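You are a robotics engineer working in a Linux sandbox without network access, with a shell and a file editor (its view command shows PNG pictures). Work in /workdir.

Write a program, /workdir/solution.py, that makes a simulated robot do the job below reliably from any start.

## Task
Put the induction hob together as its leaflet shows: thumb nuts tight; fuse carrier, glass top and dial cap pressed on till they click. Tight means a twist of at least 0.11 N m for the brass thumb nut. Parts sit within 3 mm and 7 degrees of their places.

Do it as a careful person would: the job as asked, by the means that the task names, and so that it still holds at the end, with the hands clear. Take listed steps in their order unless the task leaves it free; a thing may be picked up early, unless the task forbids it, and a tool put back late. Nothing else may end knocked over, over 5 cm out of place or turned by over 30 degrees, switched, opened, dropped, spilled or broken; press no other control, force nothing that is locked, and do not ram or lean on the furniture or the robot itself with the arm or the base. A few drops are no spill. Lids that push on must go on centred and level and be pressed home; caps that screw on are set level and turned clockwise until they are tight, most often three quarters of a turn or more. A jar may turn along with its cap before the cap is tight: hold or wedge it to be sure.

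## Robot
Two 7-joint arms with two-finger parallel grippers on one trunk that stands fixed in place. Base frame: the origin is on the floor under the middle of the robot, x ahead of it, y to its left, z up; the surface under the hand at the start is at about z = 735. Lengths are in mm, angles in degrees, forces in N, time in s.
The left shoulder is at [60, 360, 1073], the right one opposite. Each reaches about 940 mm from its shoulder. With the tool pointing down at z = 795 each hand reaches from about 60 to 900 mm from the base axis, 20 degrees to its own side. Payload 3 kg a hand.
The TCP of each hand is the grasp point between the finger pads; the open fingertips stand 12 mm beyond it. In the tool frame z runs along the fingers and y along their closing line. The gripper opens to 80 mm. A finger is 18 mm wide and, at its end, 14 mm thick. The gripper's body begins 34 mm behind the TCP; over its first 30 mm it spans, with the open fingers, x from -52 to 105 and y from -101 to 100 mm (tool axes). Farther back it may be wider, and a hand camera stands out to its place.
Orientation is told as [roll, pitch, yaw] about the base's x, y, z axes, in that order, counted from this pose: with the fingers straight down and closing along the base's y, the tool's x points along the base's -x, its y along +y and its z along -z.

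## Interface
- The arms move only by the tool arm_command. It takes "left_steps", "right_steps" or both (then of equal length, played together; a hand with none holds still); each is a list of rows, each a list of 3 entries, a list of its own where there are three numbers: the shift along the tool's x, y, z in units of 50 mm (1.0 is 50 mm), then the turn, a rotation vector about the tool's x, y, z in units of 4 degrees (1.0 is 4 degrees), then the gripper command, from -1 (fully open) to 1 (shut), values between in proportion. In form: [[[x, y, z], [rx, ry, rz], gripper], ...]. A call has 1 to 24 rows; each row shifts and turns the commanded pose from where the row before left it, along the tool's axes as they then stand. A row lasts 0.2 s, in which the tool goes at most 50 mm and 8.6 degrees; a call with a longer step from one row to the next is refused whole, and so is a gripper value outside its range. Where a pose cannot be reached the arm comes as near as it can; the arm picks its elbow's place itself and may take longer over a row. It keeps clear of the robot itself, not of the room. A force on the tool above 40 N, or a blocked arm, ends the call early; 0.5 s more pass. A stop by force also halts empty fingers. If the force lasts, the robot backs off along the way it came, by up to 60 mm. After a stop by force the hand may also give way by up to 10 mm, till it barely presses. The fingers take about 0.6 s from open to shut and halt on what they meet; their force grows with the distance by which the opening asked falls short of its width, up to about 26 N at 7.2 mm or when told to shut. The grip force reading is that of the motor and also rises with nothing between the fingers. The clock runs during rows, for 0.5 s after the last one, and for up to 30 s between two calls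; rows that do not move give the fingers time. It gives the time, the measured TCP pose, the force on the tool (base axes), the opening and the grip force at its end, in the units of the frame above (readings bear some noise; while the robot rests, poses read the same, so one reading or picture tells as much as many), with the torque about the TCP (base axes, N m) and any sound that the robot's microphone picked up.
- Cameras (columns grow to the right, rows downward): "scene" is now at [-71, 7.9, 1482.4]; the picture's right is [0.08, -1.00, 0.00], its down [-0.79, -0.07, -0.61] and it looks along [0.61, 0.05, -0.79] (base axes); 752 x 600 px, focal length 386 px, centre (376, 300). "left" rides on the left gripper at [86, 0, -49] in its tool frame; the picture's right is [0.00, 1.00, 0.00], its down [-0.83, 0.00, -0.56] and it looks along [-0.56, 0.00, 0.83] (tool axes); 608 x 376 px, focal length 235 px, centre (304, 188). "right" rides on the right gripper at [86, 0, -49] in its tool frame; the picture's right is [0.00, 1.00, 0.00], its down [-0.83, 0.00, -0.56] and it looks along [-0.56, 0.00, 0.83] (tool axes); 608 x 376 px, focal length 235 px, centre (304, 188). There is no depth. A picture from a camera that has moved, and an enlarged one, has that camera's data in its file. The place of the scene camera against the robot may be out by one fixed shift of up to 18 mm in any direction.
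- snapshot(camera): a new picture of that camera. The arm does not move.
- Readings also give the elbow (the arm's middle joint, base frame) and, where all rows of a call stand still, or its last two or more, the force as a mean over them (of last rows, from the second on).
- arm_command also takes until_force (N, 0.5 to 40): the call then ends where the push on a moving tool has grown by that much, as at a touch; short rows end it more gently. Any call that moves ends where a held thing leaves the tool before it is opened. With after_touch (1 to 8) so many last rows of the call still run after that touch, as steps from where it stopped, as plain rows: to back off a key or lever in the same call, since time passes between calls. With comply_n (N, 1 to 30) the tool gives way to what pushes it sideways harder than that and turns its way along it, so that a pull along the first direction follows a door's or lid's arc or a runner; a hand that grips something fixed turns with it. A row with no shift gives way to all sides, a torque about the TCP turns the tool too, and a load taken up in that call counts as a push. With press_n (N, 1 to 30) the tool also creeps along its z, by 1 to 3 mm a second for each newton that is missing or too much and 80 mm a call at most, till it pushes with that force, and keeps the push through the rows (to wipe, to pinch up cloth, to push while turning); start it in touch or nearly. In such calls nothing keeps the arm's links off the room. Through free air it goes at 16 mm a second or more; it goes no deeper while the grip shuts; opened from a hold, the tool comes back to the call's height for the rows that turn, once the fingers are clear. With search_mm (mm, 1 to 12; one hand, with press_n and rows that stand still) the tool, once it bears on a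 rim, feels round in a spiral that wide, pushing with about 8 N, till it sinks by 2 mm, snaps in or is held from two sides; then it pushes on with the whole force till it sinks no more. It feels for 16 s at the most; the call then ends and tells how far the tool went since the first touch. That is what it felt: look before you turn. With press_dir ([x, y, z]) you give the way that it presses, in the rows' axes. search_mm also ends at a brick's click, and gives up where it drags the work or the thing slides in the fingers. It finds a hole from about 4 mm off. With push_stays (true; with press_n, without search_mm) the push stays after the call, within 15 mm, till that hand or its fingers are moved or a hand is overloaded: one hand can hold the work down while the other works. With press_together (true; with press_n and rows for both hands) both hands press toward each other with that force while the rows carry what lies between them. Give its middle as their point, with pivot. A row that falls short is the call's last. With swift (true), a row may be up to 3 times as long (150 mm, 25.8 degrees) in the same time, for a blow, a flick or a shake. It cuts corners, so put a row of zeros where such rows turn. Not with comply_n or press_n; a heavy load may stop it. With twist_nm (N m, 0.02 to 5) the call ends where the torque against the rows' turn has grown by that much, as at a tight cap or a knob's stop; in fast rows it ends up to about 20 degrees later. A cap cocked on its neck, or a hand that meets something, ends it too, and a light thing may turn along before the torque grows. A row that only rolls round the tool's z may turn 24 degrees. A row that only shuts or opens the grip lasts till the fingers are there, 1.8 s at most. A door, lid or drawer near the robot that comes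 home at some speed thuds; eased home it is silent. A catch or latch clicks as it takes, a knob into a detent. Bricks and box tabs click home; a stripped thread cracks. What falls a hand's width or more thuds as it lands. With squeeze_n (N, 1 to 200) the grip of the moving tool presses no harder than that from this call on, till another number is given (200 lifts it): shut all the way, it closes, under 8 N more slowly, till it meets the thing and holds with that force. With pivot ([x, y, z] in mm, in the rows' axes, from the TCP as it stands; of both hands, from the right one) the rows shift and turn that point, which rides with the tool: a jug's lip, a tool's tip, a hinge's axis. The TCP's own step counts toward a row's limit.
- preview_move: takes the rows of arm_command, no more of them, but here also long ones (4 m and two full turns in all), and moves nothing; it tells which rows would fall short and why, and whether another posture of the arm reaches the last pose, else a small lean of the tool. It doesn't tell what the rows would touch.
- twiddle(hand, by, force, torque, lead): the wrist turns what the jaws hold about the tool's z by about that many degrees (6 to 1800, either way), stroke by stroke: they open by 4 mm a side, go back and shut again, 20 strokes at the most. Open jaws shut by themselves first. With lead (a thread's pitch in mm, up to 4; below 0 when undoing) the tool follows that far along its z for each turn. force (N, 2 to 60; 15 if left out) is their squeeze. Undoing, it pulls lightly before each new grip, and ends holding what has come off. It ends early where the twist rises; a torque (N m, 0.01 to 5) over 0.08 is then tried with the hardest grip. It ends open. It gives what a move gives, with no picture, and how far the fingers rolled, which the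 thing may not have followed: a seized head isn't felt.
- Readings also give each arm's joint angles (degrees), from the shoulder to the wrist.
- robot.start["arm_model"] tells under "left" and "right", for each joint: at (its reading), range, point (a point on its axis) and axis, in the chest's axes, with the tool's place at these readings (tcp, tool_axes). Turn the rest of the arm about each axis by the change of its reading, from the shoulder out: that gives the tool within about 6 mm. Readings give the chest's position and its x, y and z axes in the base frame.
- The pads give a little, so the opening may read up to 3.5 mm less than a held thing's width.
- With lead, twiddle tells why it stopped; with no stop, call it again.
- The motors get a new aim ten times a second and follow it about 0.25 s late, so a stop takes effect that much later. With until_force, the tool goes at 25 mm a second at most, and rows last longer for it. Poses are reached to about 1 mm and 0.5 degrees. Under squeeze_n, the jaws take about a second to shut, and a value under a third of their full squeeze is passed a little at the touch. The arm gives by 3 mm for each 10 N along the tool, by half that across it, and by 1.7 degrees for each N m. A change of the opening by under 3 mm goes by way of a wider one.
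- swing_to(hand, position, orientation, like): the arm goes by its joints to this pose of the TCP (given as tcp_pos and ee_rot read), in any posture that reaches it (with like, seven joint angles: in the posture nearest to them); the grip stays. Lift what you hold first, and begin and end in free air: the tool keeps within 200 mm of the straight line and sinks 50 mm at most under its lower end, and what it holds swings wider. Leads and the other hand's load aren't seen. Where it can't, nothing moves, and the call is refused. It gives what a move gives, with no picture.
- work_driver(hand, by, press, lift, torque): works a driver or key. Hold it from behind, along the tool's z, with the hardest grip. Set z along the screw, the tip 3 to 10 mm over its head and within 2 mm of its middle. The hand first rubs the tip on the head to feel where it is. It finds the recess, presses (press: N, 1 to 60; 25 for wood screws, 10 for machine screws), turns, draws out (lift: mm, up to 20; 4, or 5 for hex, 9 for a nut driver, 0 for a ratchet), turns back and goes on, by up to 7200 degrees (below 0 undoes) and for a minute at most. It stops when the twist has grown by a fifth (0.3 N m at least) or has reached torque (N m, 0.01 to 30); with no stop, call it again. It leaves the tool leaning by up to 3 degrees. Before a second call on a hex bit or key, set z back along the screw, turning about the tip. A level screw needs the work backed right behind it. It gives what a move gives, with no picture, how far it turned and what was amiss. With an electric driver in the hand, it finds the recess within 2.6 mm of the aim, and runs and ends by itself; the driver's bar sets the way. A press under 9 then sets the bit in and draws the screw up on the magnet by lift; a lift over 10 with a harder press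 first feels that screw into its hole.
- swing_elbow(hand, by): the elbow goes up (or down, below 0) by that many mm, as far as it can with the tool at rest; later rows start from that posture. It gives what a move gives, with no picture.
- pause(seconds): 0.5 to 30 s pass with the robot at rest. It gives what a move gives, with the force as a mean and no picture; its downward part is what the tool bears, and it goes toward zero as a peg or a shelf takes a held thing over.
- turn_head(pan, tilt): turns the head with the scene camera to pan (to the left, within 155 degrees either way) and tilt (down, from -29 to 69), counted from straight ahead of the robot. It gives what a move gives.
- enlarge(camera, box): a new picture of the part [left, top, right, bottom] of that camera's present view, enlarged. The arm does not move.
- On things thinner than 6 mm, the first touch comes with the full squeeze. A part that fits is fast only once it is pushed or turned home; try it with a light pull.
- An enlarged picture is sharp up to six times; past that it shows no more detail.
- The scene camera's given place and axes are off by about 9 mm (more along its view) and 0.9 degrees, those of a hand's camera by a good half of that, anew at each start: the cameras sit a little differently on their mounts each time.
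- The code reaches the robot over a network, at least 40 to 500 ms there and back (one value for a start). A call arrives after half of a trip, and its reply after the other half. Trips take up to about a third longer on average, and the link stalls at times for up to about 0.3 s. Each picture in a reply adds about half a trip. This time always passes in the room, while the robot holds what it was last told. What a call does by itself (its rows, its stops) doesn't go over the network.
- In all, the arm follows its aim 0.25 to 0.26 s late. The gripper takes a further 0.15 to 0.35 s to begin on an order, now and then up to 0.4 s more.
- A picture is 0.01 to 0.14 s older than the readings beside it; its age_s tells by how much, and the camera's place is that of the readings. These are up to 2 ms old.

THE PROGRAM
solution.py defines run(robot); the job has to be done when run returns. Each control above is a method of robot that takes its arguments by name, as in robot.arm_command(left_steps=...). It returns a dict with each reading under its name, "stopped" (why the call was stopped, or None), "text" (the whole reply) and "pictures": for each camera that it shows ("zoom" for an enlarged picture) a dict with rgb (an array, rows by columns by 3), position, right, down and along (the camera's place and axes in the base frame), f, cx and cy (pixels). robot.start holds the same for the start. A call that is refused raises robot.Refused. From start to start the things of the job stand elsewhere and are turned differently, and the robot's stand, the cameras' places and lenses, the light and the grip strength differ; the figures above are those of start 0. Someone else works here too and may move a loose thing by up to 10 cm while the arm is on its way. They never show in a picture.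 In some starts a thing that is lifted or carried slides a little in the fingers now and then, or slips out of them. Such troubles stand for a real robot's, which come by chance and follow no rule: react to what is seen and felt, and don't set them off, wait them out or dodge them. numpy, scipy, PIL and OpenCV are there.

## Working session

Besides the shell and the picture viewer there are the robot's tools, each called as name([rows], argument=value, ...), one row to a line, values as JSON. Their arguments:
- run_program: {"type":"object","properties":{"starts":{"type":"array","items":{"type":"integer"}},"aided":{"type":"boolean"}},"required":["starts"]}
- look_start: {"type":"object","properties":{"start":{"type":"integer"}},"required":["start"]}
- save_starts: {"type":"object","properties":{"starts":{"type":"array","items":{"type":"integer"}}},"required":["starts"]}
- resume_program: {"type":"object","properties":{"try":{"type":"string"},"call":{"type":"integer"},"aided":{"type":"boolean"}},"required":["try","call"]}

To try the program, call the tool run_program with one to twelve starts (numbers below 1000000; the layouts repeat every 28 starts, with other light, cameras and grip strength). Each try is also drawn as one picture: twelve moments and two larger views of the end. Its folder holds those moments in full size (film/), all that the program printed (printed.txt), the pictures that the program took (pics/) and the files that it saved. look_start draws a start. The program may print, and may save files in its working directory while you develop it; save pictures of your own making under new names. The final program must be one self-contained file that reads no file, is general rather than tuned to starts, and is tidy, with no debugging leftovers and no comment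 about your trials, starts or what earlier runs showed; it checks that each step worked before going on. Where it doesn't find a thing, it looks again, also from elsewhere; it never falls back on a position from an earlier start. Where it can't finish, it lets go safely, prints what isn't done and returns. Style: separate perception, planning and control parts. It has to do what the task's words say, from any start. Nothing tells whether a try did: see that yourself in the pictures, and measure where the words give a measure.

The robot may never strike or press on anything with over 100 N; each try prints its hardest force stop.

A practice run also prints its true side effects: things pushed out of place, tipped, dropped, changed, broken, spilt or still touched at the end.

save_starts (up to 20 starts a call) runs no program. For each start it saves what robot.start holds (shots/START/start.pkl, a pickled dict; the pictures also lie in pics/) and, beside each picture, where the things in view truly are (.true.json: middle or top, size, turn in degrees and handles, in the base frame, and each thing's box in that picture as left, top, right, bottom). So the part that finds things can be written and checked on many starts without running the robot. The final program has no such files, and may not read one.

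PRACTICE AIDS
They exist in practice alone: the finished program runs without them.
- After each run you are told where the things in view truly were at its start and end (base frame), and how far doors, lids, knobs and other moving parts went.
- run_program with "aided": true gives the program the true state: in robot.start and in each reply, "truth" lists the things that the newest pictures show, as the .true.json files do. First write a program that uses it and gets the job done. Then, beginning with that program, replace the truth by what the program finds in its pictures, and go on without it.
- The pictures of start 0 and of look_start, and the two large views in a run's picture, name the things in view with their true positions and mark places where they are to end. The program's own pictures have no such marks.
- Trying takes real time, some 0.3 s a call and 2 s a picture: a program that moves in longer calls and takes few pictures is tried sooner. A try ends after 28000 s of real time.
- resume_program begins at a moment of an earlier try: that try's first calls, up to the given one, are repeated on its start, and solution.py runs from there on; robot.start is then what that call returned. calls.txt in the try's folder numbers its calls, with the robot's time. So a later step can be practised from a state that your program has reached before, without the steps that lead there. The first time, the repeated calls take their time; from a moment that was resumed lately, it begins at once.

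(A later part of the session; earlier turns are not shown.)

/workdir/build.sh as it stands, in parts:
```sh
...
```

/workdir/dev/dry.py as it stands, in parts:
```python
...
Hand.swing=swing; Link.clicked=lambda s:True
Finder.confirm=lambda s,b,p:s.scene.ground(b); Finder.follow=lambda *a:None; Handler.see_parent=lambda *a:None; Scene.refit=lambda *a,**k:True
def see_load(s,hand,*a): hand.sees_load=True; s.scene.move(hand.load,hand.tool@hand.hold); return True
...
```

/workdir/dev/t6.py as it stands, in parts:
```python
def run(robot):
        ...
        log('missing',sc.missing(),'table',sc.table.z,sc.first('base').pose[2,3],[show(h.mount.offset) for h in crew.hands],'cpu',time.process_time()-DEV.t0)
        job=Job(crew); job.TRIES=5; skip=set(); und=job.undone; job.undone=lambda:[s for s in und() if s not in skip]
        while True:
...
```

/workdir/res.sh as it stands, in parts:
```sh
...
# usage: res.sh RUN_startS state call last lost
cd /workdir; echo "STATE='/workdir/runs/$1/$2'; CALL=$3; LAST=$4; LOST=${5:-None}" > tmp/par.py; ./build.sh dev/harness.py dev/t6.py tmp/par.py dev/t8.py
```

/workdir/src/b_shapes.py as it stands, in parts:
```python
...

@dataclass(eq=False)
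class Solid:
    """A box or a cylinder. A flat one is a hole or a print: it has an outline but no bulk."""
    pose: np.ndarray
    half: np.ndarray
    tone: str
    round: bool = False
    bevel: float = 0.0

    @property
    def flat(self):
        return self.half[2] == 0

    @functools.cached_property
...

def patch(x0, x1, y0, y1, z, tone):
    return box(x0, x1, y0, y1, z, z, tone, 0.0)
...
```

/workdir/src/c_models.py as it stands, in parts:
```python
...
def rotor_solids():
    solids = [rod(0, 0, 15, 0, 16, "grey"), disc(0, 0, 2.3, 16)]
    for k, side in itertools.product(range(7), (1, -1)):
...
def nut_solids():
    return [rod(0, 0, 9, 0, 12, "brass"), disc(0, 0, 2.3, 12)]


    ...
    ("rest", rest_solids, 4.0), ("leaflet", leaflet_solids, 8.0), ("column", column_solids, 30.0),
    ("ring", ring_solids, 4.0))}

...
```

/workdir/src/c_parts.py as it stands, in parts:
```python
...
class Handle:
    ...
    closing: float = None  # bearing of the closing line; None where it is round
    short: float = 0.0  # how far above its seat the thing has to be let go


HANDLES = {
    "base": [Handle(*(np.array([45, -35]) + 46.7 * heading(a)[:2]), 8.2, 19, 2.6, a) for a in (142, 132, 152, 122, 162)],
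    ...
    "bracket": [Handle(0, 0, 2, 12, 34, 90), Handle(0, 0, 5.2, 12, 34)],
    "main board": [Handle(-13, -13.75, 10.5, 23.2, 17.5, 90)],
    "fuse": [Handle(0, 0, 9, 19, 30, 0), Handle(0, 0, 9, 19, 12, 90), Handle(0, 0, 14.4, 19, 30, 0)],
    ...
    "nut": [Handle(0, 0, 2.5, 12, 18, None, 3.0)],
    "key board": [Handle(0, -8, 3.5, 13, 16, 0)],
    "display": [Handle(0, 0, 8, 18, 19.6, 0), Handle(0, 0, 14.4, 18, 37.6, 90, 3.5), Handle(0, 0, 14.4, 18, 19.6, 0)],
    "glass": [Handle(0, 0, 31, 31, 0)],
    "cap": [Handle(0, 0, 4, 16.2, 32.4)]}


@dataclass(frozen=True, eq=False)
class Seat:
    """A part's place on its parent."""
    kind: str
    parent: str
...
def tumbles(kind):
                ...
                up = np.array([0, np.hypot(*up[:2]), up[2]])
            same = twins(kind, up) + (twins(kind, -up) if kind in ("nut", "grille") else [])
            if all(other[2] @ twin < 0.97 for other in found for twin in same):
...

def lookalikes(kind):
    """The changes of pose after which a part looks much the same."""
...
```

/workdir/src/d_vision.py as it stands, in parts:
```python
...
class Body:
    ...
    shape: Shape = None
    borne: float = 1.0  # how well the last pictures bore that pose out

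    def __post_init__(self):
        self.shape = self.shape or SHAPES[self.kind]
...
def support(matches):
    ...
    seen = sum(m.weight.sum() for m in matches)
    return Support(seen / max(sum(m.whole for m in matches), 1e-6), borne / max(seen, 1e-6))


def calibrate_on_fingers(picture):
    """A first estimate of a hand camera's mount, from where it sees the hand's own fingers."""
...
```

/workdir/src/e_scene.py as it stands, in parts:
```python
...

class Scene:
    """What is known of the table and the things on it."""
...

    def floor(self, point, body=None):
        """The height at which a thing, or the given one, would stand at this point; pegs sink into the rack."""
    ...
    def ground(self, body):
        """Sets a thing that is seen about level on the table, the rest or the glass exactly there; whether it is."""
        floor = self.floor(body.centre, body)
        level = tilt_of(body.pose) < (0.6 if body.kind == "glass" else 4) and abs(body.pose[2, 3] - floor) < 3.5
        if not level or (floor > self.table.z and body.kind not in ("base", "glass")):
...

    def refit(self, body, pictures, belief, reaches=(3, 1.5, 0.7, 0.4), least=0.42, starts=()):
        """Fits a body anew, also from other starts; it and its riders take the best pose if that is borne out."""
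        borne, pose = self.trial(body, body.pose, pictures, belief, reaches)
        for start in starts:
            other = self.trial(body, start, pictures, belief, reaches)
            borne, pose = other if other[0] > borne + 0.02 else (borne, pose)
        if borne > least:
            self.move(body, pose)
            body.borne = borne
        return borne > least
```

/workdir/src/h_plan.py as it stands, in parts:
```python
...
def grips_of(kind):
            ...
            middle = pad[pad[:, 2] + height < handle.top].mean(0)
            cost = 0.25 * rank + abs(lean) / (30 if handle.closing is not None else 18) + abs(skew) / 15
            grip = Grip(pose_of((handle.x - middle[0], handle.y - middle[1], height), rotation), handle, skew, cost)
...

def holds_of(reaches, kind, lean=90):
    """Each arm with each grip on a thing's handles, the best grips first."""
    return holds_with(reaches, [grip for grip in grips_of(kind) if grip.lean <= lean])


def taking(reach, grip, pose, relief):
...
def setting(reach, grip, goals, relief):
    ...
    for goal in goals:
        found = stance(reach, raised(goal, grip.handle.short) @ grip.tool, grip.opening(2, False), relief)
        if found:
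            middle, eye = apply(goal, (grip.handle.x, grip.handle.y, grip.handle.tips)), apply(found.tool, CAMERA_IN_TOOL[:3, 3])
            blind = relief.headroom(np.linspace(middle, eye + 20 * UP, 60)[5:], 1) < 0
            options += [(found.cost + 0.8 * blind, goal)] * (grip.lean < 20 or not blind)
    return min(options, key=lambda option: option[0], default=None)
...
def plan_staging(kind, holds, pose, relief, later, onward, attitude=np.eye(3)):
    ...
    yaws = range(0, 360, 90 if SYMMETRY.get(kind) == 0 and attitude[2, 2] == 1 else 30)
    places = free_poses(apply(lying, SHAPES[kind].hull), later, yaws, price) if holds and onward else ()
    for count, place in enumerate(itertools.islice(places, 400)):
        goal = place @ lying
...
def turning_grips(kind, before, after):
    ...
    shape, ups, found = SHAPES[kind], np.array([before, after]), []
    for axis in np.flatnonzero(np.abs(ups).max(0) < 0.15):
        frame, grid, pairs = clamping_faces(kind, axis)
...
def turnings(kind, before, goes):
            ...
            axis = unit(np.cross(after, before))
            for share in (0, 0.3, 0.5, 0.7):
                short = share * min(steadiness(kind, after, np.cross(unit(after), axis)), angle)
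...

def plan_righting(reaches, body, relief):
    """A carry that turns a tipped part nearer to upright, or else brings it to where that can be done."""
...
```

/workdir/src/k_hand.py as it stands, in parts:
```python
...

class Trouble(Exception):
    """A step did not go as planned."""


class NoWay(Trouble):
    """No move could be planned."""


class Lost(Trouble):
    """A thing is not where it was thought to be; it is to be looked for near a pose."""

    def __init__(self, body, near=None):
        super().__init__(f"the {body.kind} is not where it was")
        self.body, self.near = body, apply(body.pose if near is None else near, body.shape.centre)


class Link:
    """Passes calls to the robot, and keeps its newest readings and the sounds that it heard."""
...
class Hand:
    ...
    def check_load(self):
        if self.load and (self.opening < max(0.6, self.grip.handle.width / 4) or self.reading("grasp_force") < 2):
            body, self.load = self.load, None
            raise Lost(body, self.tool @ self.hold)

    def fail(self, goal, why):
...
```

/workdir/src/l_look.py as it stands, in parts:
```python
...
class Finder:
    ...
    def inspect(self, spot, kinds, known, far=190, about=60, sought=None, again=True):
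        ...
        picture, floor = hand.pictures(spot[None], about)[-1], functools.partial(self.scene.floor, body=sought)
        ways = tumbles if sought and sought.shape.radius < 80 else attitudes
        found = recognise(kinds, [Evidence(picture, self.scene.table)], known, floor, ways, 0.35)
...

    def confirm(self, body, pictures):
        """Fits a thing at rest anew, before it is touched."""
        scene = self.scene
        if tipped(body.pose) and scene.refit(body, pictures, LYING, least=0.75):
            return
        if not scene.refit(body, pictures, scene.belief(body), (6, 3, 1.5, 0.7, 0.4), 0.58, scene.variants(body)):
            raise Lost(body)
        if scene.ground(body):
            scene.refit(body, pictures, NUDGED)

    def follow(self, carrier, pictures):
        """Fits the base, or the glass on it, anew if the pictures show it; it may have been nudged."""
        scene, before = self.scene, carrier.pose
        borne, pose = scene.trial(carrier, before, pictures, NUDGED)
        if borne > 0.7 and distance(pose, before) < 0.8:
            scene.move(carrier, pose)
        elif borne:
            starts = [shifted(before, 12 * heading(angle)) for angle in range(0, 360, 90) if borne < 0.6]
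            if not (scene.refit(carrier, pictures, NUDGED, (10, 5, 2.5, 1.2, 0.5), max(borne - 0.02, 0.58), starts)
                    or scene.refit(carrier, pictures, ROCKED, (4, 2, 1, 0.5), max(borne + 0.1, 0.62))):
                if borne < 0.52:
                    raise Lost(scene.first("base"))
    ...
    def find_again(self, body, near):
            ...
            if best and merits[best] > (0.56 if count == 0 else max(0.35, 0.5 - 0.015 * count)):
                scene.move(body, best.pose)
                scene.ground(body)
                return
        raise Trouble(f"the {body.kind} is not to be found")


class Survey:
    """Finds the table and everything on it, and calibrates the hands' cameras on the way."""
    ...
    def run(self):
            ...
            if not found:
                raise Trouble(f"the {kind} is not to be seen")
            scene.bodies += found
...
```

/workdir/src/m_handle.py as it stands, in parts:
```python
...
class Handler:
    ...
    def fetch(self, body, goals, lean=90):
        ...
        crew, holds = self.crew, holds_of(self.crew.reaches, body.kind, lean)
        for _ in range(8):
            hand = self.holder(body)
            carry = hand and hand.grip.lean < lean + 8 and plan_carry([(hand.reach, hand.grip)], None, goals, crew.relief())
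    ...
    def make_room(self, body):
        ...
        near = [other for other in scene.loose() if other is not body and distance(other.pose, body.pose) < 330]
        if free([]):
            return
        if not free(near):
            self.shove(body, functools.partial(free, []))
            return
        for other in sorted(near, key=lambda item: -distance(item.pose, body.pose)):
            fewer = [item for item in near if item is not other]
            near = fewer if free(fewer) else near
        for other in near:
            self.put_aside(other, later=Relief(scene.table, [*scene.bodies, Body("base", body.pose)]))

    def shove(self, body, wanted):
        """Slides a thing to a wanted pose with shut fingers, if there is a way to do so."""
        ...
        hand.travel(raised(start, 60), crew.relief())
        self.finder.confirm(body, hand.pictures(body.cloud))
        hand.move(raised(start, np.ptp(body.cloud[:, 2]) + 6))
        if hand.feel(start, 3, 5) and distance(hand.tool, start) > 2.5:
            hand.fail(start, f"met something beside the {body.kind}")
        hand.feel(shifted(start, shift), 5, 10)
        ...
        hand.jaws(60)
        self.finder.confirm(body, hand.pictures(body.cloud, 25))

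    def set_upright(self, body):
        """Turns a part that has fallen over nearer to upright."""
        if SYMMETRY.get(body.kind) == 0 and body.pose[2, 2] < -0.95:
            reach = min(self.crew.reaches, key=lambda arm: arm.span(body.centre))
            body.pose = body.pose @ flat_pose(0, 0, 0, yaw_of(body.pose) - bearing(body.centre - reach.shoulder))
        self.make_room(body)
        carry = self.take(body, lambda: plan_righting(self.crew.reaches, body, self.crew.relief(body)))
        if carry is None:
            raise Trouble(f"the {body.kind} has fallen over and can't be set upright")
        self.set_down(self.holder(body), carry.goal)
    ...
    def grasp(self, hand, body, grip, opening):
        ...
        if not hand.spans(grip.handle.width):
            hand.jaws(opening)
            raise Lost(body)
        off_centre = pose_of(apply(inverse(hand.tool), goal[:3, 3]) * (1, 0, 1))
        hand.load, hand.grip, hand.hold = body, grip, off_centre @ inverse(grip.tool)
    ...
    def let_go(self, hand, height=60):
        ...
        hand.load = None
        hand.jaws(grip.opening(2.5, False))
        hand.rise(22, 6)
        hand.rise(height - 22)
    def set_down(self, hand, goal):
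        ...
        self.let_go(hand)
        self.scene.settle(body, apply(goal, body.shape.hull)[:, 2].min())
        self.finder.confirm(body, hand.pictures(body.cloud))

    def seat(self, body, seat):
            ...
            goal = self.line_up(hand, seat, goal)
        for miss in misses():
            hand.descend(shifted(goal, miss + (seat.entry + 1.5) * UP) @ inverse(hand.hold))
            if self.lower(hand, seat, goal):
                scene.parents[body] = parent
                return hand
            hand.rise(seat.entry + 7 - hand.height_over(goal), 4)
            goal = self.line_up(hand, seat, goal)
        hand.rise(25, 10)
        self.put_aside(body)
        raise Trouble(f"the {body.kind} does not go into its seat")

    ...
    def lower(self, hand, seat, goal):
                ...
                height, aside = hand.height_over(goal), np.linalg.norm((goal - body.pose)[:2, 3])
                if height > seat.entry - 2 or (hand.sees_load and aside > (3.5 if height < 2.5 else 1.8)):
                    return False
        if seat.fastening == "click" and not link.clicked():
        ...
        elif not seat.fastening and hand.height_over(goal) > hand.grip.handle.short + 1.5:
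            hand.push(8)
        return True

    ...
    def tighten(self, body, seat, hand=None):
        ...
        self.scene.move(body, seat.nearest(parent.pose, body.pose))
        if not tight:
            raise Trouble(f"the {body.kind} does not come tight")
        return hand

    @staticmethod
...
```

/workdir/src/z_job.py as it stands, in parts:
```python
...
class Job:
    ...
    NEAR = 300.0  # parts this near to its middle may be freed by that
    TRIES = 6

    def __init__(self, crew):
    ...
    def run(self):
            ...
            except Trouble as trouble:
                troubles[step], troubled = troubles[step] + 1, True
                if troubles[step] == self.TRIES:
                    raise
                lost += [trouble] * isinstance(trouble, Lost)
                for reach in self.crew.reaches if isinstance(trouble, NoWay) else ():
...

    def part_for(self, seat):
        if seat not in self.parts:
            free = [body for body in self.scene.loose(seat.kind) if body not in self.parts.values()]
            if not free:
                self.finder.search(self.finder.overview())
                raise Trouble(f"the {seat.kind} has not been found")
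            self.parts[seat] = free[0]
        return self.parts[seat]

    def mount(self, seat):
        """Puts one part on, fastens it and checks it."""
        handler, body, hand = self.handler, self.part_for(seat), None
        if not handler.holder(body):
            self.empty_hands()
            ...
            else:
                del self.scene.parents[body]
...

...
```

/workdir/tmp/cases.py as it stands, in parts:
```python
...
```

```bash
cd /workdir; cat > tmp/e1.py <<'E'
exec(open('/workdir/dev/ed.py').read())
# ---- shapes
sub('b_shapes','''def patch(x0''','''def underneath(flat):
    return replace(flat, pose=flat.pose @ pose_of(rotation=turn("x", 180)))


def patch(x0''')
sub('c_models','''    return [rod(0, 0, 9, 0, 12, "brass"), disc(0, 0, 2.3, 12)]
''','''    return [rod(0, 0, 9, 0, 12, "brass"), disc(0, 0, 2.3, 12), underneath(disc(0, 0, 2.3, 0))]


def chamfer_solids():
    """The rim of the lead-in round a nut's bore, which only its underside has."""
    return [rod(0, 0, 3.16, 0, 0.4, "brass")]
''')
sub('c_models','''("ring", ring_solids, 4.0))}''','''("ring", ring_solids, 4.0), ("chamfer", chamfer_solids, 0.5))}''')
sub('c_models','''disc(0, 0, 2.3, 16)]''','''disc(0, 0, 2.3, 16), underneath(disc(0, 0, 2.3, 0))]''')
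# ---- parts
sub('c_parts','''    short: float = 0.0  # how far above its seat the thing has to be let go
''','''    short: float = 0.0  # how far above its seat the thing has to be let go
    spare: bool = False  # only good for getting the thing out of an awkward place
    retreat: float = 0.0  # how far the hand has to draw back for the thing to come free
''')
sub('c_parts','''"main board": [Handle(-13, -13.75, 10.5, 23.2, 17.5, 90)],''','''"main board": [Handle(-13, -13.75, 10.5, 23.2, 17.5, 90), Handle(-15.75, -13.75, 16.6, 23.2, 33.5, 0, spare=True),
                   Handle(34.1, 22, 5, 19.5, 33.8, 0, spare=True), Handle(34.1, 22, 5, 19.5, 12.5, 90, spare=True)],''')
sub('c_parts','''"key board": [Handle(0, -8, 3.5, 13, 16, 0)],''','''"key board": [Handle(0, -8, 3.5, 13, 16, 0), Handle(0, -42, 14, 34, 6, spare=True)],''')
sub('c_parts','''    "cap": [Handle(0, 0, 4, 16.2, 32.4)]}
''','''    "cap": [Handle(0, 0, 4, 16.2, 32.4)]}

# The ends by which a long part that lies on its back is turned over; the fingers shut across its length.
ENDS = {kind: [Handle(*far * heading(angle)[:2], z, z, width, angle + 90, retreat=55) for angle in angles]
        for kind, far, angles, z, width in (("bracket", 48, (0, 180), 2, 20), ("main board", 58, (0, 180), 1, 70),
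                                            ("key board", 68, (90, 270), 1, 34), ("rotor", 34, spaced(0, 360, 52), 4.5, 51))}
''')
sub('c_parts','''if kind in ("nut", "grille") else''','''if kind == "grille" else''')
sub('c_parts','''def lookalikes(kind):''','''def turned_over(kind, pose, axis="x", angle=180):
    """A part's pose after a turn about one of its own axes through its middle."""
    middle = pose_of(SHAPES[kind].centre)
    return pose @ middle @ pose_of(rotation=turn(axis, angle)) @ inverse(middle)


def plainest(kind, pose):
    """Of the poses that can't be told apart, the one that goes with the attitudes of its tumbles."""
    if kind == "grille" and pose[2, 2] < -0.1:
        return turned_over(kind, pose)
    if SYMMETRY.get(kind) == 0 and abs(pose[2, 2]) < 0.97:
        return pose @ flat_pose(0, 0, 0, wrap(bearing(pose[2, :2]) - 90, 180))
    return pose


def spins(kind, pose):
    """The turns of a part that leave both it and its attitude as they are."""
    upside_down = SYMMETRY.get(kind) == 0 and pose[2, 2] < -0.97
    return [flat_pose(0, 0, 0, angle) for angle in (range(0, 180, 30) if upside_down else (0,))]


def toppled(kind, pose):
    """The pose in which a part comes to rest when it is let go while it stands on its lowest point."""
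    corners, hull, up = balanced(kind), apply(pose, SHAPES[kind].hull), pose[2, :3]
    for _ in range(80):
        foot = corners[(corners @ up).argmin()]
        up = unit(up + 0.03 * unit(foot - (foot @ up) * up))
    up, foot = unit(max(resting_ups(kind), key=up.dot)), pose_of(hull[hull[:, 2].argmin()])
    return foot @ pose_of(rotation=attitude_of(pose[:3, :3] @ up)) @ inverse(foot) @ pose


def lookalikes(kind):''')
# ---- vision
sub('d_vision','''bore that pose out
''','''bore that pose out
    tumbled: bool = False  # it may lie in any way
''')
sub('d_vision','''    @property
    def centre(self):
        return apply(self.pose, self.shape.centre)
''','''    def upset(self):
        """Notes that it has fallen or been knocked; the large things don't turn over by that."""
        self.tumbled = self.shape.radius < 90

    @property
    def centre(self):
        return apply(self.pose, self.shape.centre)
''')
put('d_vision','Support','''
@dataclass
class Support:
    """How much of a body's outline is in view, by weight and as a share, and the share of that which is borne out."""
    weight: float
    seen: float
    borne: float
''')
sub('d_vision','''return Support(seen / max''','''return Support(seen, seen / max''')
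sub('d_vision','''def calibrate_on_fingers(picture):''','''def chamfer_share(nut, picture):
    """How much of a chamfer the upper face of a nut shows; None if the picture can't tell."""
    face = Body("chamfer", nut.pose if nut.pose[2, 2] < 0 else turned_over(nut.kind, nut.pose))
    match = EdgeMatch(face, picture, (), 1.0)
    rim = match.local[:, 2] < 0.1
    if rim.sum() < 25 or match.scale.max() > 0.25 or face.pose[:3, 2] @ unit(face.centre - picture.eye) < 0.6:
        return None
    return float((match.misses(0.35)[1][rim] > 0.14).mean())


def calibrate_on_fingers(picture):''')
# ---- scene
sub('e_scene','''        floor = self.floor(body.centre, body)
        level =''','''        body.pose, floor = plainest(body.kind, body.pose), self.floor(body.centre, body)
        level =''')
put('e_scene','Scene.settle','')
sub('e_scene','''class Scene:''','''def settled(kind, pose, floor):
    """The pose in which a thing that has been let go comes to rest."""
    pose = plainest(kind, pose)
    middle = apply(toppled(kind, pose) if tipped(pose) else pose, SHAPES[kind].centre)
    attitude = toppled(kind, pose)[:3, :3] if tipped(pose) else attitude_of(pose[:3, 2]) @ pose[:3, :3]
    return resting(kind, attitude, np.array([*middle[:2], floor]), 0)


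class Scene:''')
put('e_scene','settled','''
def settled(kind, pose, floor):
    """The pose in which a thing that has been let go comes to rest."""
    if tipped(pose):
        pose = toppled(kind, plainest(kind, pose))
    else:
        pose = pose_of(pose[:3, 3], attitude_of(pose[:3, 2]) @ pose[:3, :3])
    return raised(pose, floor - apply(pose, SHAPES[kind].hull)[:, 2].min())
''')
put('e_scene','Scene.refit','''
    def refit(self, body, pictures, belief, reaches=(3, 1.5, 0.7, 0.4), least=0.42, starts=()):
        """Fits a body anew, also from other starts; it and its riders take the best pose if that is borne out."""
        borne, pose = self.trial(body, body.pose, pictures, belief, reaches)
        for start, steps in [(body.pose, reaches[-3:])] * (len(reaches) > 4) + [(start, reaches) for start in starts]:
            other = self.trial(body, start, pictures, belief, steps)
            borne, pose = other if other[0] > borne + 0.02 else (borne, pose)
        if borne > least:
            self.move(body, pose)
            body.borne = borne
        return borne > least

    def reconsider(self, body, pictures):
        """Tries the ways in which a tumbled part may lie; it takes the one that explains the most edges, if any does."""
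        kind, floor, others, rated = body.kind, self.floor(body.centre, body), self.without(body), []
        level = [axis for axis, rise in zip("xyz", body.pose[2]) if abs(rise) < 0.72]
        over = functools.partial(turned_over, kind, body.pose)
        ways = [(body.pose, PROPPED, 0.9), (settled(kind, body.pose, floor), LYING, 1.15)]
        ways += [(over(axis, angle), PROPPED, 0.8) for axis in level for angle in (20, -20, 180)]
        ways += [(settled(kind, over(axis, angle), floor), LYING, 0.95) for axis in level for angle in (90, 180, 270)]
        for pose, belief, prior in ways:
            trial = Body(kind, pose)
            result = fit({trial: belief}, pictures, others, (3, 1.5, 0.7, 0.4))[trial]
            possible = trial.cloud[:, 2].min() > self.table.z - 3
            rated.append((possible * (prior + 0.1 * (not tipped(pose))) * result.weight * (result.borne - 0.6), result.borne, trial.pose))
        rating, borne, pose = max(rated, key=lambda item: item[0])
        if rating > 0:
            self.move(body, pose)
            body.borne = borne
        return rating > 0
''')
# ---- plan
sub('h_plan','''cost = 0.25 * rank + abs(lean)''','''cost = 0.25 * rank + 2 * handle.spare + abs(lean)''')
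put('h_plan','holds_of','''
def holds_of(reaches, kind, lean=90):
    """Each arm with each grip on a thing's handles, the best grips first; spare ones only if any lean will do."""
    return holds_with(reaches, [grip for grip in grips_of(kind) if lean == 90 or (grip.lean <= lean and not grip.handle.spare)])
''')
sub('h_plan','''        found = stance(reach, raised(goal, grip.handle.short) @ grip.tool, grip.opening(2, False), relief)
        if found:
''','''        tool, opening = raised(goal, grip.handle.short) @ grip.tool, grip.opening(2, False)
        found = stance(reach, tool, opening, relief)
        if found and (not grip.handle.retreat or stance(reach, tool @ pose_of(-grip.handle.retreat * UP), opening, relief)):
''')
sub('h_plan','''            options += [(found.cost + 0.8 * blind, goal)] * (grip.lean < 20 or not blind)''','''            options += [(found.cost + 0.8 * blind, goal)] * (grip.lean < 20 or tipped(goal) or not blind)''')
sub('h_plan','''    places = free_poses(apply(lying, SHAPES[kind].hull), later, yaws, price) if holds and onward else ()
''','''    hull = np.vstack([apply(one, SHAPES[kind].hull) for one in (lying, settled(kind, lying, 0))])
    places = free_poses(hull, later, yaws, price) if holds and onward else ()
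''')
sub('h_plan','''np.abs(ups).max(0) < 0.15):''','''np.abs(ups).max(0) < (0.5 if kind in ENDS else 0.15)):''')
sub('h_plan','''            for share in (0, 0.3, 0.5, 0.7):''','''            for share in (0, 0.3, 0.5, 0.7) + (0.8, 0.87) * (kind in ENDS):''')
put('h_plan','plan_righting','''
def end_grips(kind, up, handle, leans):
    """Grips on one end of a part that lies on its back, with the hand leaning out over that end."""
    found, floor = [], (SHAPES[kind].hull @ up).min()
    for lean, side in itertools.product(leans, (0, 180)):
        rotation = turn("z", handle.closing - 90) @ turn("y", -lean) @ turn("z", side)
        place = (handle.x, handle.y, handle.tips) - 3 * rotation[:, 2]
        sunk = floor + 1.5 - (apply(pose_of(place, rotation), hand_shape(round(handle.width + 6)).corners) @ up).min()
        found += [Grip(pose_of(place + max(sunk, 0) * unit(up), rotation), handle, 0, max(sunk, 0) / 5)] * bool(sunk < 8)
    return sorted(found, key=lambda grip: grip.cost)


def flips(kind, up):
    """Like turnings, for a long part on its back: held by one end, it is swung past the vertical and stood on the other."""
    found = [(end_grips(kind, up, handle, [lean for lean in (58, 44, 36, 28) if lean + short > 97]),
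              attitude_of(turn("z", handle.closing - 90) @ turn("y", short) @ UP))
             for short in (56, 64, 72) for handle in ENDS.get(kind, ()) if up[2] < -0.85]
    return [option for option in found if option[0]]


def plan_righting(reaches, body, relief):
    """A carry that turns a tipped part nearer to upright, or else brings it to where that can be done."""
    kind, up, holds = body.kind, nearest_up(body.kind, body.pose), functools.partial(holds_with, reaches)
    options = flips(kind, up) or next(filter(None, (turnings(kind, up, goes) for goes in (1, 2, 3))), [])
    level = turning_grips(kind, up, up) + [grip for end in ENDS.get(kind, ()) for grip in end_grips(kind, up, end, (0, 20, -20))]
    plans = [(holds(grips), holds(grips), attitude) for grips, attitude in options]
    plans += [(holds(level), holds(grips), attitude_of(unit(up))) for grips, _ in options[:2] + options[-1:]]
    for now, then, attitude in plans:
        carries = [(plan_staging(kind, now, body.pose @ spin, relief, relief, then, attitude), spin) for spin in spins(kind, body.pose)]
        carry, spin = min(carries, key=lambda item: item[0].cost if item[0] else np.inf)
        if carry:
            return replace(carry, grip=replace(carry.grip, tool=spin @ carry.grip.tool), goal=carry.goal @ inverse(spin))
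    return None
''')
# ---- hand
put('k_hand','Trouble','''
class Trouble(Exception):
    """A step did not go as planned."""
    weight = 1  # how much of the patience with that step it uses up
''')
put('k_hand','NoWay','''
class NoWay(Trouble):
    """No move could be planned."""
    weight = 2


class Missing(Trouble):
    """A thing has been looked for all over the table."""
    weight = 4

    def __init__(self, kind):
        super().__init__(f"the {kind} is not to be found")
''')
sub('k_hand','''            body, self.load = self.load, None
''','''            body, self.load = self.load, None
            body.upset()
''')
# ---- look
sub('l_look','''ways = tumbles if sought and sought.shape.radius < 80 else attitudes''','''ways = tumbles if sought and sought.tumbled else attitudes''')
put('l_look','Finder.confirm','''
    def confirm(self, body, pictures):
        """Fits a thing at rest anew, before it is touched."""
        scene = self.scene
        found = (tipped(body.pose) and scene.refit(body, pictures, LYING, least=0.75)
                 or scene.refit(body, pictures, scene.belief(body), (6, 3, 1.5, 0.7, 0.4), 0.58, scene.variants(body)))
        if not (body.tumbled and scene.reconsider(body, pictures) or found):
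            raise Lost(body)
        if scene.ground(body):
            scene.refit(body, pictures, NUDGED, (1.5, 0.7, 0.4))
        chamfer = chamfer_share(body, pictures[-1]) if body.tumbled and body.kind == "nut" else None
        if chamfer is not None and (chamfer > 0.5) != (body.pose[2, 2] < 0):
            body.pose = turned_over(body.kind, body.pose)

    def track(self, body, hand):
        """Sees where a thing has come to rest after that hand has left it."""
        try:
            self.confirm(body, hand.pictures(body.cloud, 12))
        except Lost:
            self.find_again(body, body.centre)
''')
sub('l_look','''                scene.move(body, best.pose)
                scene.ground(body)
                return
        raise Trouble(f"the {body.kind} is not to be found")''','''                scene.move(body, best.pose)
                if not scene.ground(body):
                    body.upset()
                return
            if count:
                body.upset()
        raise Missing(body.kind)''')
sub('l_look','''raise Trouble(f"the {kind} is not to be seen")''','''raise Missing(kind)''')
# ---- handle
sub('m_handle','''        for _ in range(8):
            hand = self.holder(body)''','''        for _ in range(10):
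            hand = self.holder(body)''')
sub('m_handle','''        if free([]):
            return
        if not free(near):
            self.shove(body, functools.partial(free, []))
            return
        for other in sorted(near, key=lambda item: -distance(item.pose, body.pose)):
            fewer = [item for item in near if item is not other]
            near = fewer if free(fewer) else near
        for other in near:
            self.put_aside(other, later=Relief(scene.table, [*scene.bodies, Body("base", body.pose)]))
''','''        if free([]):
            return
        if free(near):
            for other in sorted(near, key=lambda item: -distance(item.pose, body.pose)):
                fewer = [item for item in near if item is not other]
                near = fewer if free(fewer) else near
            with contextlib.suppress(NoWay):
                for other in near:
                    self.put_aside(other, later=Relief(scene.table, [*scene.bodies, Body("base", flat_pose(*body.pose[:3, 3]))]))
                return
        self.shove(body, functools.partial(free, []))
''')
sub('m_handle','''        self.finder.confirm(body, hand.pictures(body.cloud, 25))''','''        self.finder.track(body, hand)''')
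sub('m_handle','''        if SYMMETRY.get(body.kind) == 0 and body.pose[2, 2] < -0.95:
            reach = min(self.crew.reaches, key=lambda arm: arm.span(body.centre))
            body.pose = body.pose @ flat_pose(0, 0, 0, yaw_of(body.pose) - bearing(body.centre - reach.shoulder))
''','')
sub('m_handle','''raise Trouble(f"the {body.kind} has fallen over and can't be set upright")''','''raise NoWay(f"the {body.kind} has fallen over and can't be set upright")''')
sub('m_handle','''            self.finder.confirm(body, hand.pictures(body.cloud))
            taken =''','''            self.finder.confirm(body, hand.pictures(body.cloud))
            if fallen(body.kind, body.pose) != fallen(body.kind, planned):
                raise Trouble(f"the {body.kind} does not lie as it seemed")
            taken =''')
sub('m_handle','''            hand.jaws(opening)
            raise Lost(body)''','''            hand.jaws(opening)
            body.upset()
            raise Lost(body)''')
sub('m_handle','''        hand.jaws(grip.opening(2.5, False))
''','''        hand.jaws(grip.opening(2.5 + grip.handle.retreat / 10, False))
        if grip.handle.retreat:
            hand.play(hand.rows([hand.tool @ pose_of(-grip.handle.retreat * UP)], 8))
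''')
sub('m_handle','''        self.scene.settle(body, apply(goal, body.shape.hull)[:, 2].min())
        self.finder.confirm(body, hand.pictures(body.cloud))''','''        self.scene.move(body, settled(body.kind, body.pose, apply(goal, body.shape.hull)[:, 2].min()))
        self.finder.track(body, hand)''')
sub('m_handle','''        for miss in misses():
            hand.descend(shifted(goal, miss + (seat.entry + 1.5) * UP) @ inverse(hand.hold))
            if self.lower(hand, seat, goal):
                scene.parents[body] = parent
                return hand
''','''        downhill = 0 * UP
        for miss in misses():
            hand.descend(shifted(goal, miss + downhill + (seat.entry + 1.5) * UP) @ inverse(hand.hold))
            if self.lower(hand, seat, goal):
                scene.parents[body] = parent
                return hand
            lean = (hand.tool @ hand.hold - goal)[:3, 2] * (1, 1, 0)
            downhill = 0.8 * unit(lean) * (np.linalg.norm(lean) > 0.07)  # away from the side that has caught on the rim
''')
sub('m_handle','''        hand.rise(25, 10)
        self.put_aside(body)''','''        hand.rise(25, 10)
        body.upset()
        self.put_aside(body)''')
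sub('m_handle','''                if height > seat.entry - 2 or (hand.sees_load and aside > (3.5 if height < 2.5 else 1.8)):
                    return False''','''                askew = height > 9 and angle_between(goal, body.pose) > 5
                if height > seat.entry - 2 or (hand.sees_load and (askew or aside > (3.5 if height < 2.5 else 1.8))):
                    return False''')
sub('m_handle','''            hand.push(8)
        return True''','''            hand.push(8)
        return hand.height_over(goal) < hand.grip.handle.short + 10''')
# ---- job
sub('z_job','''    TRIES = 6
''','''    PATIENCE = 10  # the weight of the troubles with one step at which the job is given up
''')
sub('z_job','''                troubles[step], troubled = troubles[step] + 1, True
                if troubles[step] == self.TRIES:
                    raise
''','''                troubles[step], troubled = troubles[step] + trouble.weight, True
                if troubles[step] >= self.PATIENCE:
                    raise
                print(f"Trying again: {trouble}.")
''')
sub('z_job','''            free = [body for body in self.scene.loose(seat.kind) if body not in self.parts.values()]
            if not free:
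                self.finder.search(self.finder.overview())
                raise Trouble(f"the {seat.kind} has not been found")''','''            free = [body for body in self.scene.loose(seat.kind) if body not in self.parts.values()]
            if not free:
                self.finder.search(self.finder.overview())
                raise Missing(seat.kind)''')
sub('z_job','''            else:
                del self.scene.parents[body]
            raise Trouble(f"the {seat.kind} does not sit right")
        self.scene.move(body, seat.nearest(self.scene.parents[body].pose, body.pose))
''','''            else:
                self.scene.loosen(body)
            raise Trouble(f"the {seat.kind} does not sit right")
        self.scene.move(body, seat.nearest(self.scene.parents[body].pose, body.pose))
        body.tumbled = False
''')
sub('z_job','''            del self.scene.parents[body]
            raise Trouble(f"the {seat.kind} does not click")''','''            self.scene.loosen(body)
            raise Trouble(f"the {seat.kind} does not click")''')
sub('m_handle','''        if not tight:
            raise Trouble''','''        if not tight:
            if body.tumbled:
                self.scene.loosen(body)
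            raise Trouble''')
sub('e_scene','''    def floor(self, point''','''    def loosen(self, body):
        """Notes that a part has not gone on as it should, and is to be taken up again."""
        del self.parents[body]
        body.upset()

    def floor(self, point''')
sub('dev/t6.py','job.TRIES=5;','job.PATIENCE=8;')
E
python3 tmp/e1.py && ./build.sh && grep -n "settle(" src/*.py dev/dry.py; sed -n 76,118p src/a_geometry.py; cat dev/dry.py | cut -c1-220
```

```text
3322 solution.py
def unit(vectors):
    vectors = np.asarray(vectors, float)
    return vectors / np.maximum(np.linalg.norm(vectors, axis=-1, keepdims=True), 1e-9)


def heading(degrees):
    return np.array([np.cos(np.radians(degrees)), np.sin(np.radians(degrees)), 0.0])


def bearing(vector):
    return float(np.degrees(np.arctan2(vector[1], vector[0])))


def yaw_of(pose):
    return bearing(pose[:3, 0])


def tilt_of(pose):
    return float(np.degrees(np.arccos(np.clip(pose[2, 2], -1, 1))))


def wrap(degrees, period=360.0):
    return (degrees + period / 2) % period - period / 2


def distance(a, b):
    return float(np.linalg.norm(a[:3, 3] - b[:3, 3]))


def angle_between(a, b):
    return float(np.degrees(np.arccos(np.clip((np.trace(a[:3, :3].T @ b[:3, :3]) - 1) / 2, -1, 1))))


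def blend(a, b, share):
    rotvec = to_rotvec(a[:3, :3].T @ b[:3, :3])
    return pose_of(a[:3, 3] + share * (b[:3, 3] - a[:3, 3]), a[:3, :3] @ from_rotvec(share * rotvec))


def spaced(low, high, step):
    """Evenly spread values that keep half a step from both ends."""
    count = max(1, int(round(abs(high - low) / step)))
    return low + (np.arange(count) + 0.5) / count * (high - low)

"""kinematic dry run of the job: python3 dev/dry.py RUN_startS[:seed] ...  (seed shuffles the small parts)"""
exec(open('/workdir/dev/core.py').read())
import traceback
V=os.environ.get('V'); OUT=[]
def note(*a):
    OUT.append(' '.join(map(str,a)))
    if V: print('  ',*a)
class Robot:
    class Refused(Exception): pass
def play(self,rows,**k):
    for s,r,_ in rows: self._tool=squared(self._tool@pose_of(np.multiply(s,50),from_rotvec(np.radians(np.multiply(r,4)))))
    return dict(stopped=None,text='')
def reading(self,name):
    if name=='grasp_force': return 30
    p=self.reach.solve(self._tool); self._j=p.joints if p else getattr(self,'_j',np.zeros(7)); return self._j
Hand.play=play; Hand.reading=reading; Hand.tool=property(lambda s:s._tool); Hand.wound=False
Hand.opening=property(lambda s:s.grip.handle.width if s.load else s.asked); Hand.spans=lambda s,w:True; Hand.pictures=lambda s,*a:[]; Hand.snapshot=lambda s:None
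def swing(self,goal,*a): self._tool=goal; note('swing')
Hand.swing=swing; Link.clicked=lambda s:True
Finder.confirm=lambda s,b,p:s.scene.ground(b); Finder.follow=lambda *a:None; Handler.see_parent=lambda *a:None; Scene.refit=lambda *a,**k:True
def see_load(s,hand,*a): hand.sees_load=True; s.scene.move(hand.load,hand.tool@hand.hold); return True
Handler.see_load=see_load; Handler.error=lambda *a:(0,0)
def lower(s,hand,seat,goal): hand._tool=raised(goal,hand.grip.handle.short)@inverse(hand.hold); return True
Handler.lower=lower
def tighten(s,body,seat,hand): s.let_go(hand,45); return hand
Handler.tighten=tighten
def pmove(s,goals,*a,**k):
    if k.get('press_together'): goals=s.spread(goals,-3)
    for h,g in zip(s.hands,goals): h._tool=g
    return dict(stopped=None,text='')
Pair.move=pmove; Pair.squeeze=property(lambda s:s.SQUEEZES[s.body.kind]); Pair.lower=lambda s,goal,*a:s.carry(raised(goal,0)@pose_of(np.r_[RNG.uniform(-2,2,2),0]*(s.body.kind=='glass' and goal[2,3]<770)))
def confirm(s,b,p):
    if b.kind=='glass' and getattr(b,'_at',None) is not b.pose and tilt_of(b.pose)<.3: s.scene.move(b,b.pose@pose_of(np.r_[RNG.uniform(-1.2,1.2,2),0]))
    s.scene.ground(b); b._at=b.pose
Finder.confirm=confirm
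def inspect(s,spot,kinds,known,*a,**k):
    if s.crew.view(spot,210) is None: note('NOVIEW'); return []
    g=s.scene.first('glass'); out=[b for b in HID if np.linalg.norm((b.centre-spot)[:2])<75 and abs(apply(inverse(g.pose),b.centre)[0])>160]
    for b in out: HID.remove(b)
    return out
Finder.inspect=inspect; Finder.overview=lambda s:[]; Finder.search=lambda s,p:None
def wrapf(cls,name,f):
    o=getattr(cls,name)
    def g(*a,**k): f(*a); return o(*a,**k)
    setattr(cls,name,g)
wrapf(Handler,'grasp',lambda s,h,b,g,o:note(f'{b.kind[:4]}{h.side[0].upper()}{g.lean or ""}'+(f'@{h.reach.span(b.centre):.0f}' if h.reach.span(b.centre)>800 else '')))
wrapf(Handler,'set_down',lambda s,h,g:note('>'))
wrapf(Pair,'take',lambda s,b,g:note('PAIR'+b.kind[0]))
_i=Trouble.__init__
def ti(s,*a): _i(s,*a); note('[!'+a[0].replace('there is no free place for the','noplace')+' @'+' '.join(f.name for f in traceback.extract_stack()[-4:-1] if f.name not in('g','__init__','put_aside'))+']')
Trouble.__init__=ti
def setup(run,seed=None):
    global HID,RNG
    RNG=np.random.default_rng(seed or 0); d=json.load(open(f'/workdir/runs/{run}/s_survey.json')); robot=Robot()
    robot.start=json.load(open('/workdir/runs/024_start28/s_survey.json'))['start'] if 'start' not in d else d['start']
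    crew=Crew.__new__(Crew); crew.link=Link(robot); crew.hands=[Hand(crew.link,s) for s in('left','right')]; crew.reaches=[h.reach for h in crew.hands]; crew._relief=None,None; crew.surveyed=True
    crew.scene=sc=Scene(Table(*map(np.array,d['table']))); dz=735-sc.table.z; sc.table.pose[2,3]=735; sc.bodies=[Body(k,np.array(p)) for k,p,_ in d['bodies'] if k in SHAPES]
    for b in sc.bodies:
        if b.kind!='column': b.pose=raised(b.pose,dz)
    sc.first('glass').pose[2,3]=763; sc.first('base').pose[2,3]=735; rest=sc.first('rest'); rest.pose[2,3]=735
    if not sc.first('column'): sc.bodies+=[Body('column',pose_of(r.shoulder-360*UP)) for r in crew.reaches]
    T=[t for f in sorted(glob.glob(f'/workdir/runs/{run}/s_clear.json')) for t in json.load(open(f))['truth']]; HID=[]; slots=[(140,90),(-140,-85),(140,-90),(-135,80)]
    for kind in sc.missing():
        c=[t for t in T if NAMES.get(t['name'])==kind and abs(t['foot_top_z'][0]-735)<1.5 and np.all(np.abs(apply(inverse(rest.pose),t['centre'])[:2])<(165,125)) and all(np.linalg.norm(b.centre-t['centre'])>15 for b in H
        spot,yaw=(np.r_[c[0]['centre'][:2],735],c[0]['yaw']) if c else (apply(rest.pose,(*slots[len(HID)],0)),30)
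        HID.append(Body(kind,resting(kind,np.eye(3),spot,yaw)))
    if seed:
        for group in (('guide','grille','rotor','bracket'),('fuse','inlet','nut','cap','sensor','display','sink'),('coil','main board','key board')):
            B=[b for b in sc.loose(*group) if b.pose[2,3]<736]; spots=[b.centre*(1,1,0)+735*UP for b in B]
            for _ in range(300):
                new=[Body(b.kind,resting(b.kind,np.eye(3),spots[k]+np.r_[RNG.uniform(-12,12,2),0],RNG.uniform(0,360))) for b,k in zip(B,RNG.permutation(len(B)))]
                if all(Relief(sc.table,sc.without(*B)+[o for o in new if o is not n]).room(n.cloud[::3]+UP*3)>=6 and sc.table.inset(n.cloud).min()>5 and min(r.span(n.centre) for r in crew.reaches)<880 for n in new):
                    for b,n in zip(B,new): b.pose=n.pose
                    break
    for h in crew.hands: h._tool=h.reach.from_polar((550,-12*h.reach.sign,1335,0,0,33*h.reach.sign))
    return crew,Job(crew)
if __name__=='__main__':
  for arg in sys.argv[1:]:
    run,_,seed=arg.partition(':'); OUT.clear(); t=time.time(); crew,job=setup(run,int(seed or 0)); job.TRIES=2
    try:
        job.run(); ok='OK'
        if plan_press(crew.reaches,job.glass,crew.relief()) is None: note('NOPRESS')
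    except Trouble: ok='FAIL'
    except Exception: ok='CRASH'; note(traceback.format_exc()[-600:])
    print(arg[4:].replace('start',''),ok,f'{time.time()-t:.0f}s',OUT.count('>'),' '.join(o for o in OUT if V or len(o)>7 or o[:4]=='PAIR' or ok=='' ) if os.environ.get('Q') else ' '.join(OUT).replace(' >','>'),flush=True
```

```bash
cd /workdir; cat > tmp/e2.py <<'E'
exec(open('/workdir/dev/ed.py').read())
put('z_job','Job.part_for','''
    def part_for(self, seat):
        def free():
            return next((body for body in self.scene.loose(seat.kind) if body not in self.parts.values()), None)

        if seat not in self.parts:
            if not free():
                self.finder.search(self.finder.overview())
            if not free():
                raise Missing(seat.kind)
            self.parts[seat] = free()
        return self.parts[seat]
''')
sub('dev/dry.py','job.TRIES=2','job.PATIENCE=3')
sub('dev/dry.py','Finder.inspect=inspect;','Finder.inspect=inspect; Finder.find_again=lambda *a:None;')
E
python3 tmp/e2.py; cat > tmp/c3.py <<'E'
exec(open('/workdir/tmp/cases.py').read().split('if __name__')[0])
for kind in list(ENDS)+['nut']:
    print(kind,[(tuple(round(float(v),1) for v in up),len(flips(kind,up)),[len(turnings(kind,up,g)) for g in (1,2)]) for up in resting_ups(kind) if up[2]<.75])
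def desc(c,b):
    t=c.goal@c.grip.tool; s=settled(b.kind,c.goal,735)
    return f'cost {c.cost:.1f} picklean {180-tilt_of(b.pose@c.grip.tool):.0f} rel lean {180-tilt_of(t):.0f} z {t[2,3]-735:.0f} camup {t[2,0]:.1f} tilt {tilt_of(c.goal):.0f} -> {tilt_of(s):.0f}'
for s,n,k in CASES:
    sc,R=state(f'030_start{s}',n); b=sc.first(k); sc.ground(b); rel=Relief(sc.table,sc.without(b)); t=time.time()
    if fallen(k,b.pose): c=plan_righting(R,b,rel); r=c and desc(c,b)
    else: r=can_take(holds_of(R,k),b.pose,rel)
    print(s,k,r,f'{time.time()-t:.0f}s')
sc,R=state('030_start119','found981'); rng=np.random.default_rng(0)
for k in list(ENDS)+['nut','cap','sensor']:
    for up in resting_ups(k):
        if up[2]>-.3 or up[0]<0: continue
        rel=Relief(sc.table,sc.without(*sc.loose(k))); lying=pose_of((0,0,-(SHAPES[k].hull@unit(up)).min()),attitude_of(unit(up))); out=[]; t=time.time()
        for i in range(6):
            p=next(free_poses(apply(lying,SHAPES[k].hull),rel,[rng.uniform(0,360)],lambda s:rng.uniform(0,50,len(s))+100*(spans_of(R,s).min(0)>750)))
            b=Body(k,p@lying); c=plan_righting(R,b,rel); out.append('-' if not c else f'{tilt_of(c.goal):.0f}>{tilt_of(settled(k,c.goal,735)):.0f}')
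        print(k,np.round(up,1),out,f'{(time.time()-t)/6:.1f}s')
E
OMP_NUM_THREADS=1 timeout 560 python3 tmp/c3.py
```

```text
bracket [((-0.1, 1.0, 0.0), 0, [2, 2]), ((0.0, 0.0, -1.0), 6, [0, 0]), ((0.1, -1.0, 0.0), 0, [2, 2])]
main board [((0.0, -0.1, -1.0), 6, [0, 0])]
key board [((-0.9, 0.0, -0.4), 0, [2, 2]), ((-0.3, -0.2, -0.9), 3, [0, 0]), ((0.0, -0.2, -1.0), 6, [0, 0]), ((0.3, -0.2, -0.9), 3, [0, 0]), ((0.9, 0.0, -0.4), 0, [2, 2])]
rotor [((0.0, 0.0, -1.0), 21, [0, 0])]
nut [((-0.0, -1.0, 0.0), 0, [3, 3]), ((0.0, 0.0, -1.0), 0, [0, 6]), ((0.0, 1.0, 0.0), 0, [3, 3])]
117 guide None 0s
117 main board True 0s
119 cap cost 3.0 picklean 25 rel lean 58 z 27 camup 0.9 tilt 97 -> 90 3s
122 main board None 1s
126 main board True 0s
128 sensor cost 3.0 picklean 23 rel lean 51 z 18 camup 0.8 tilt 9 -> 0 2s
128 key board True 0s
120 rotor cost 3.0 picklean 28 rel lean 80 z 64 camup 1.0 tilt 56 -> 0 3s
119 key board cost 2.3 picklean 15 rel lean 14 z 43 camup 0.2 tilt 166 -> 166 6s
117 bracket cost 2.0 picklean 44 rel lean 72 z 100 camup -1.0 tilt 64 -> 0 3s
bracket [ 0.  0. -1.] ['64>0', '64>0', '64>0', '72>0', '64>0', '64>0'] 2.9s
main board [ 0.  -0.1 -1. ] ['56>0', '56>0', '56>0', '72>0', '64>0', '56>0'] 1.2s
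key board [ 0.  -0.2 -1. ] ['64>0', '166>166', '166>166', '56>0', '56>0', '56>0'] 3.2s
key board [ 0.3 -0.2 -0.9] ['160>160', '160>160', '160>160', '72>0', '56>0', '160>160'] 1.6s
key board [ 0.9  0.  -0.4] ['61>0', '61>0', '61>0', '61>0', '61>0', '61>0'] 2.0s
rotor [ 0.  0. -1.] ['72>0', '72>0', '72>0', '72>0', '72>0', '72>0'] 20.7s
nut [ 0.  0. -1.] ['100>90', '100>90', '100>90', '100>90', '100>90', '100>90'] 6.2s
cap [ 0.  0. -1.] ['97>90', '97>90', '97>90', '97>90', '97>90', '97>90'] 7.0s
sensor [ 0.  0. -1.] ['104>90', '104>90', '104>90', '104>90', '104>90', '104>90'] 5.1s
```

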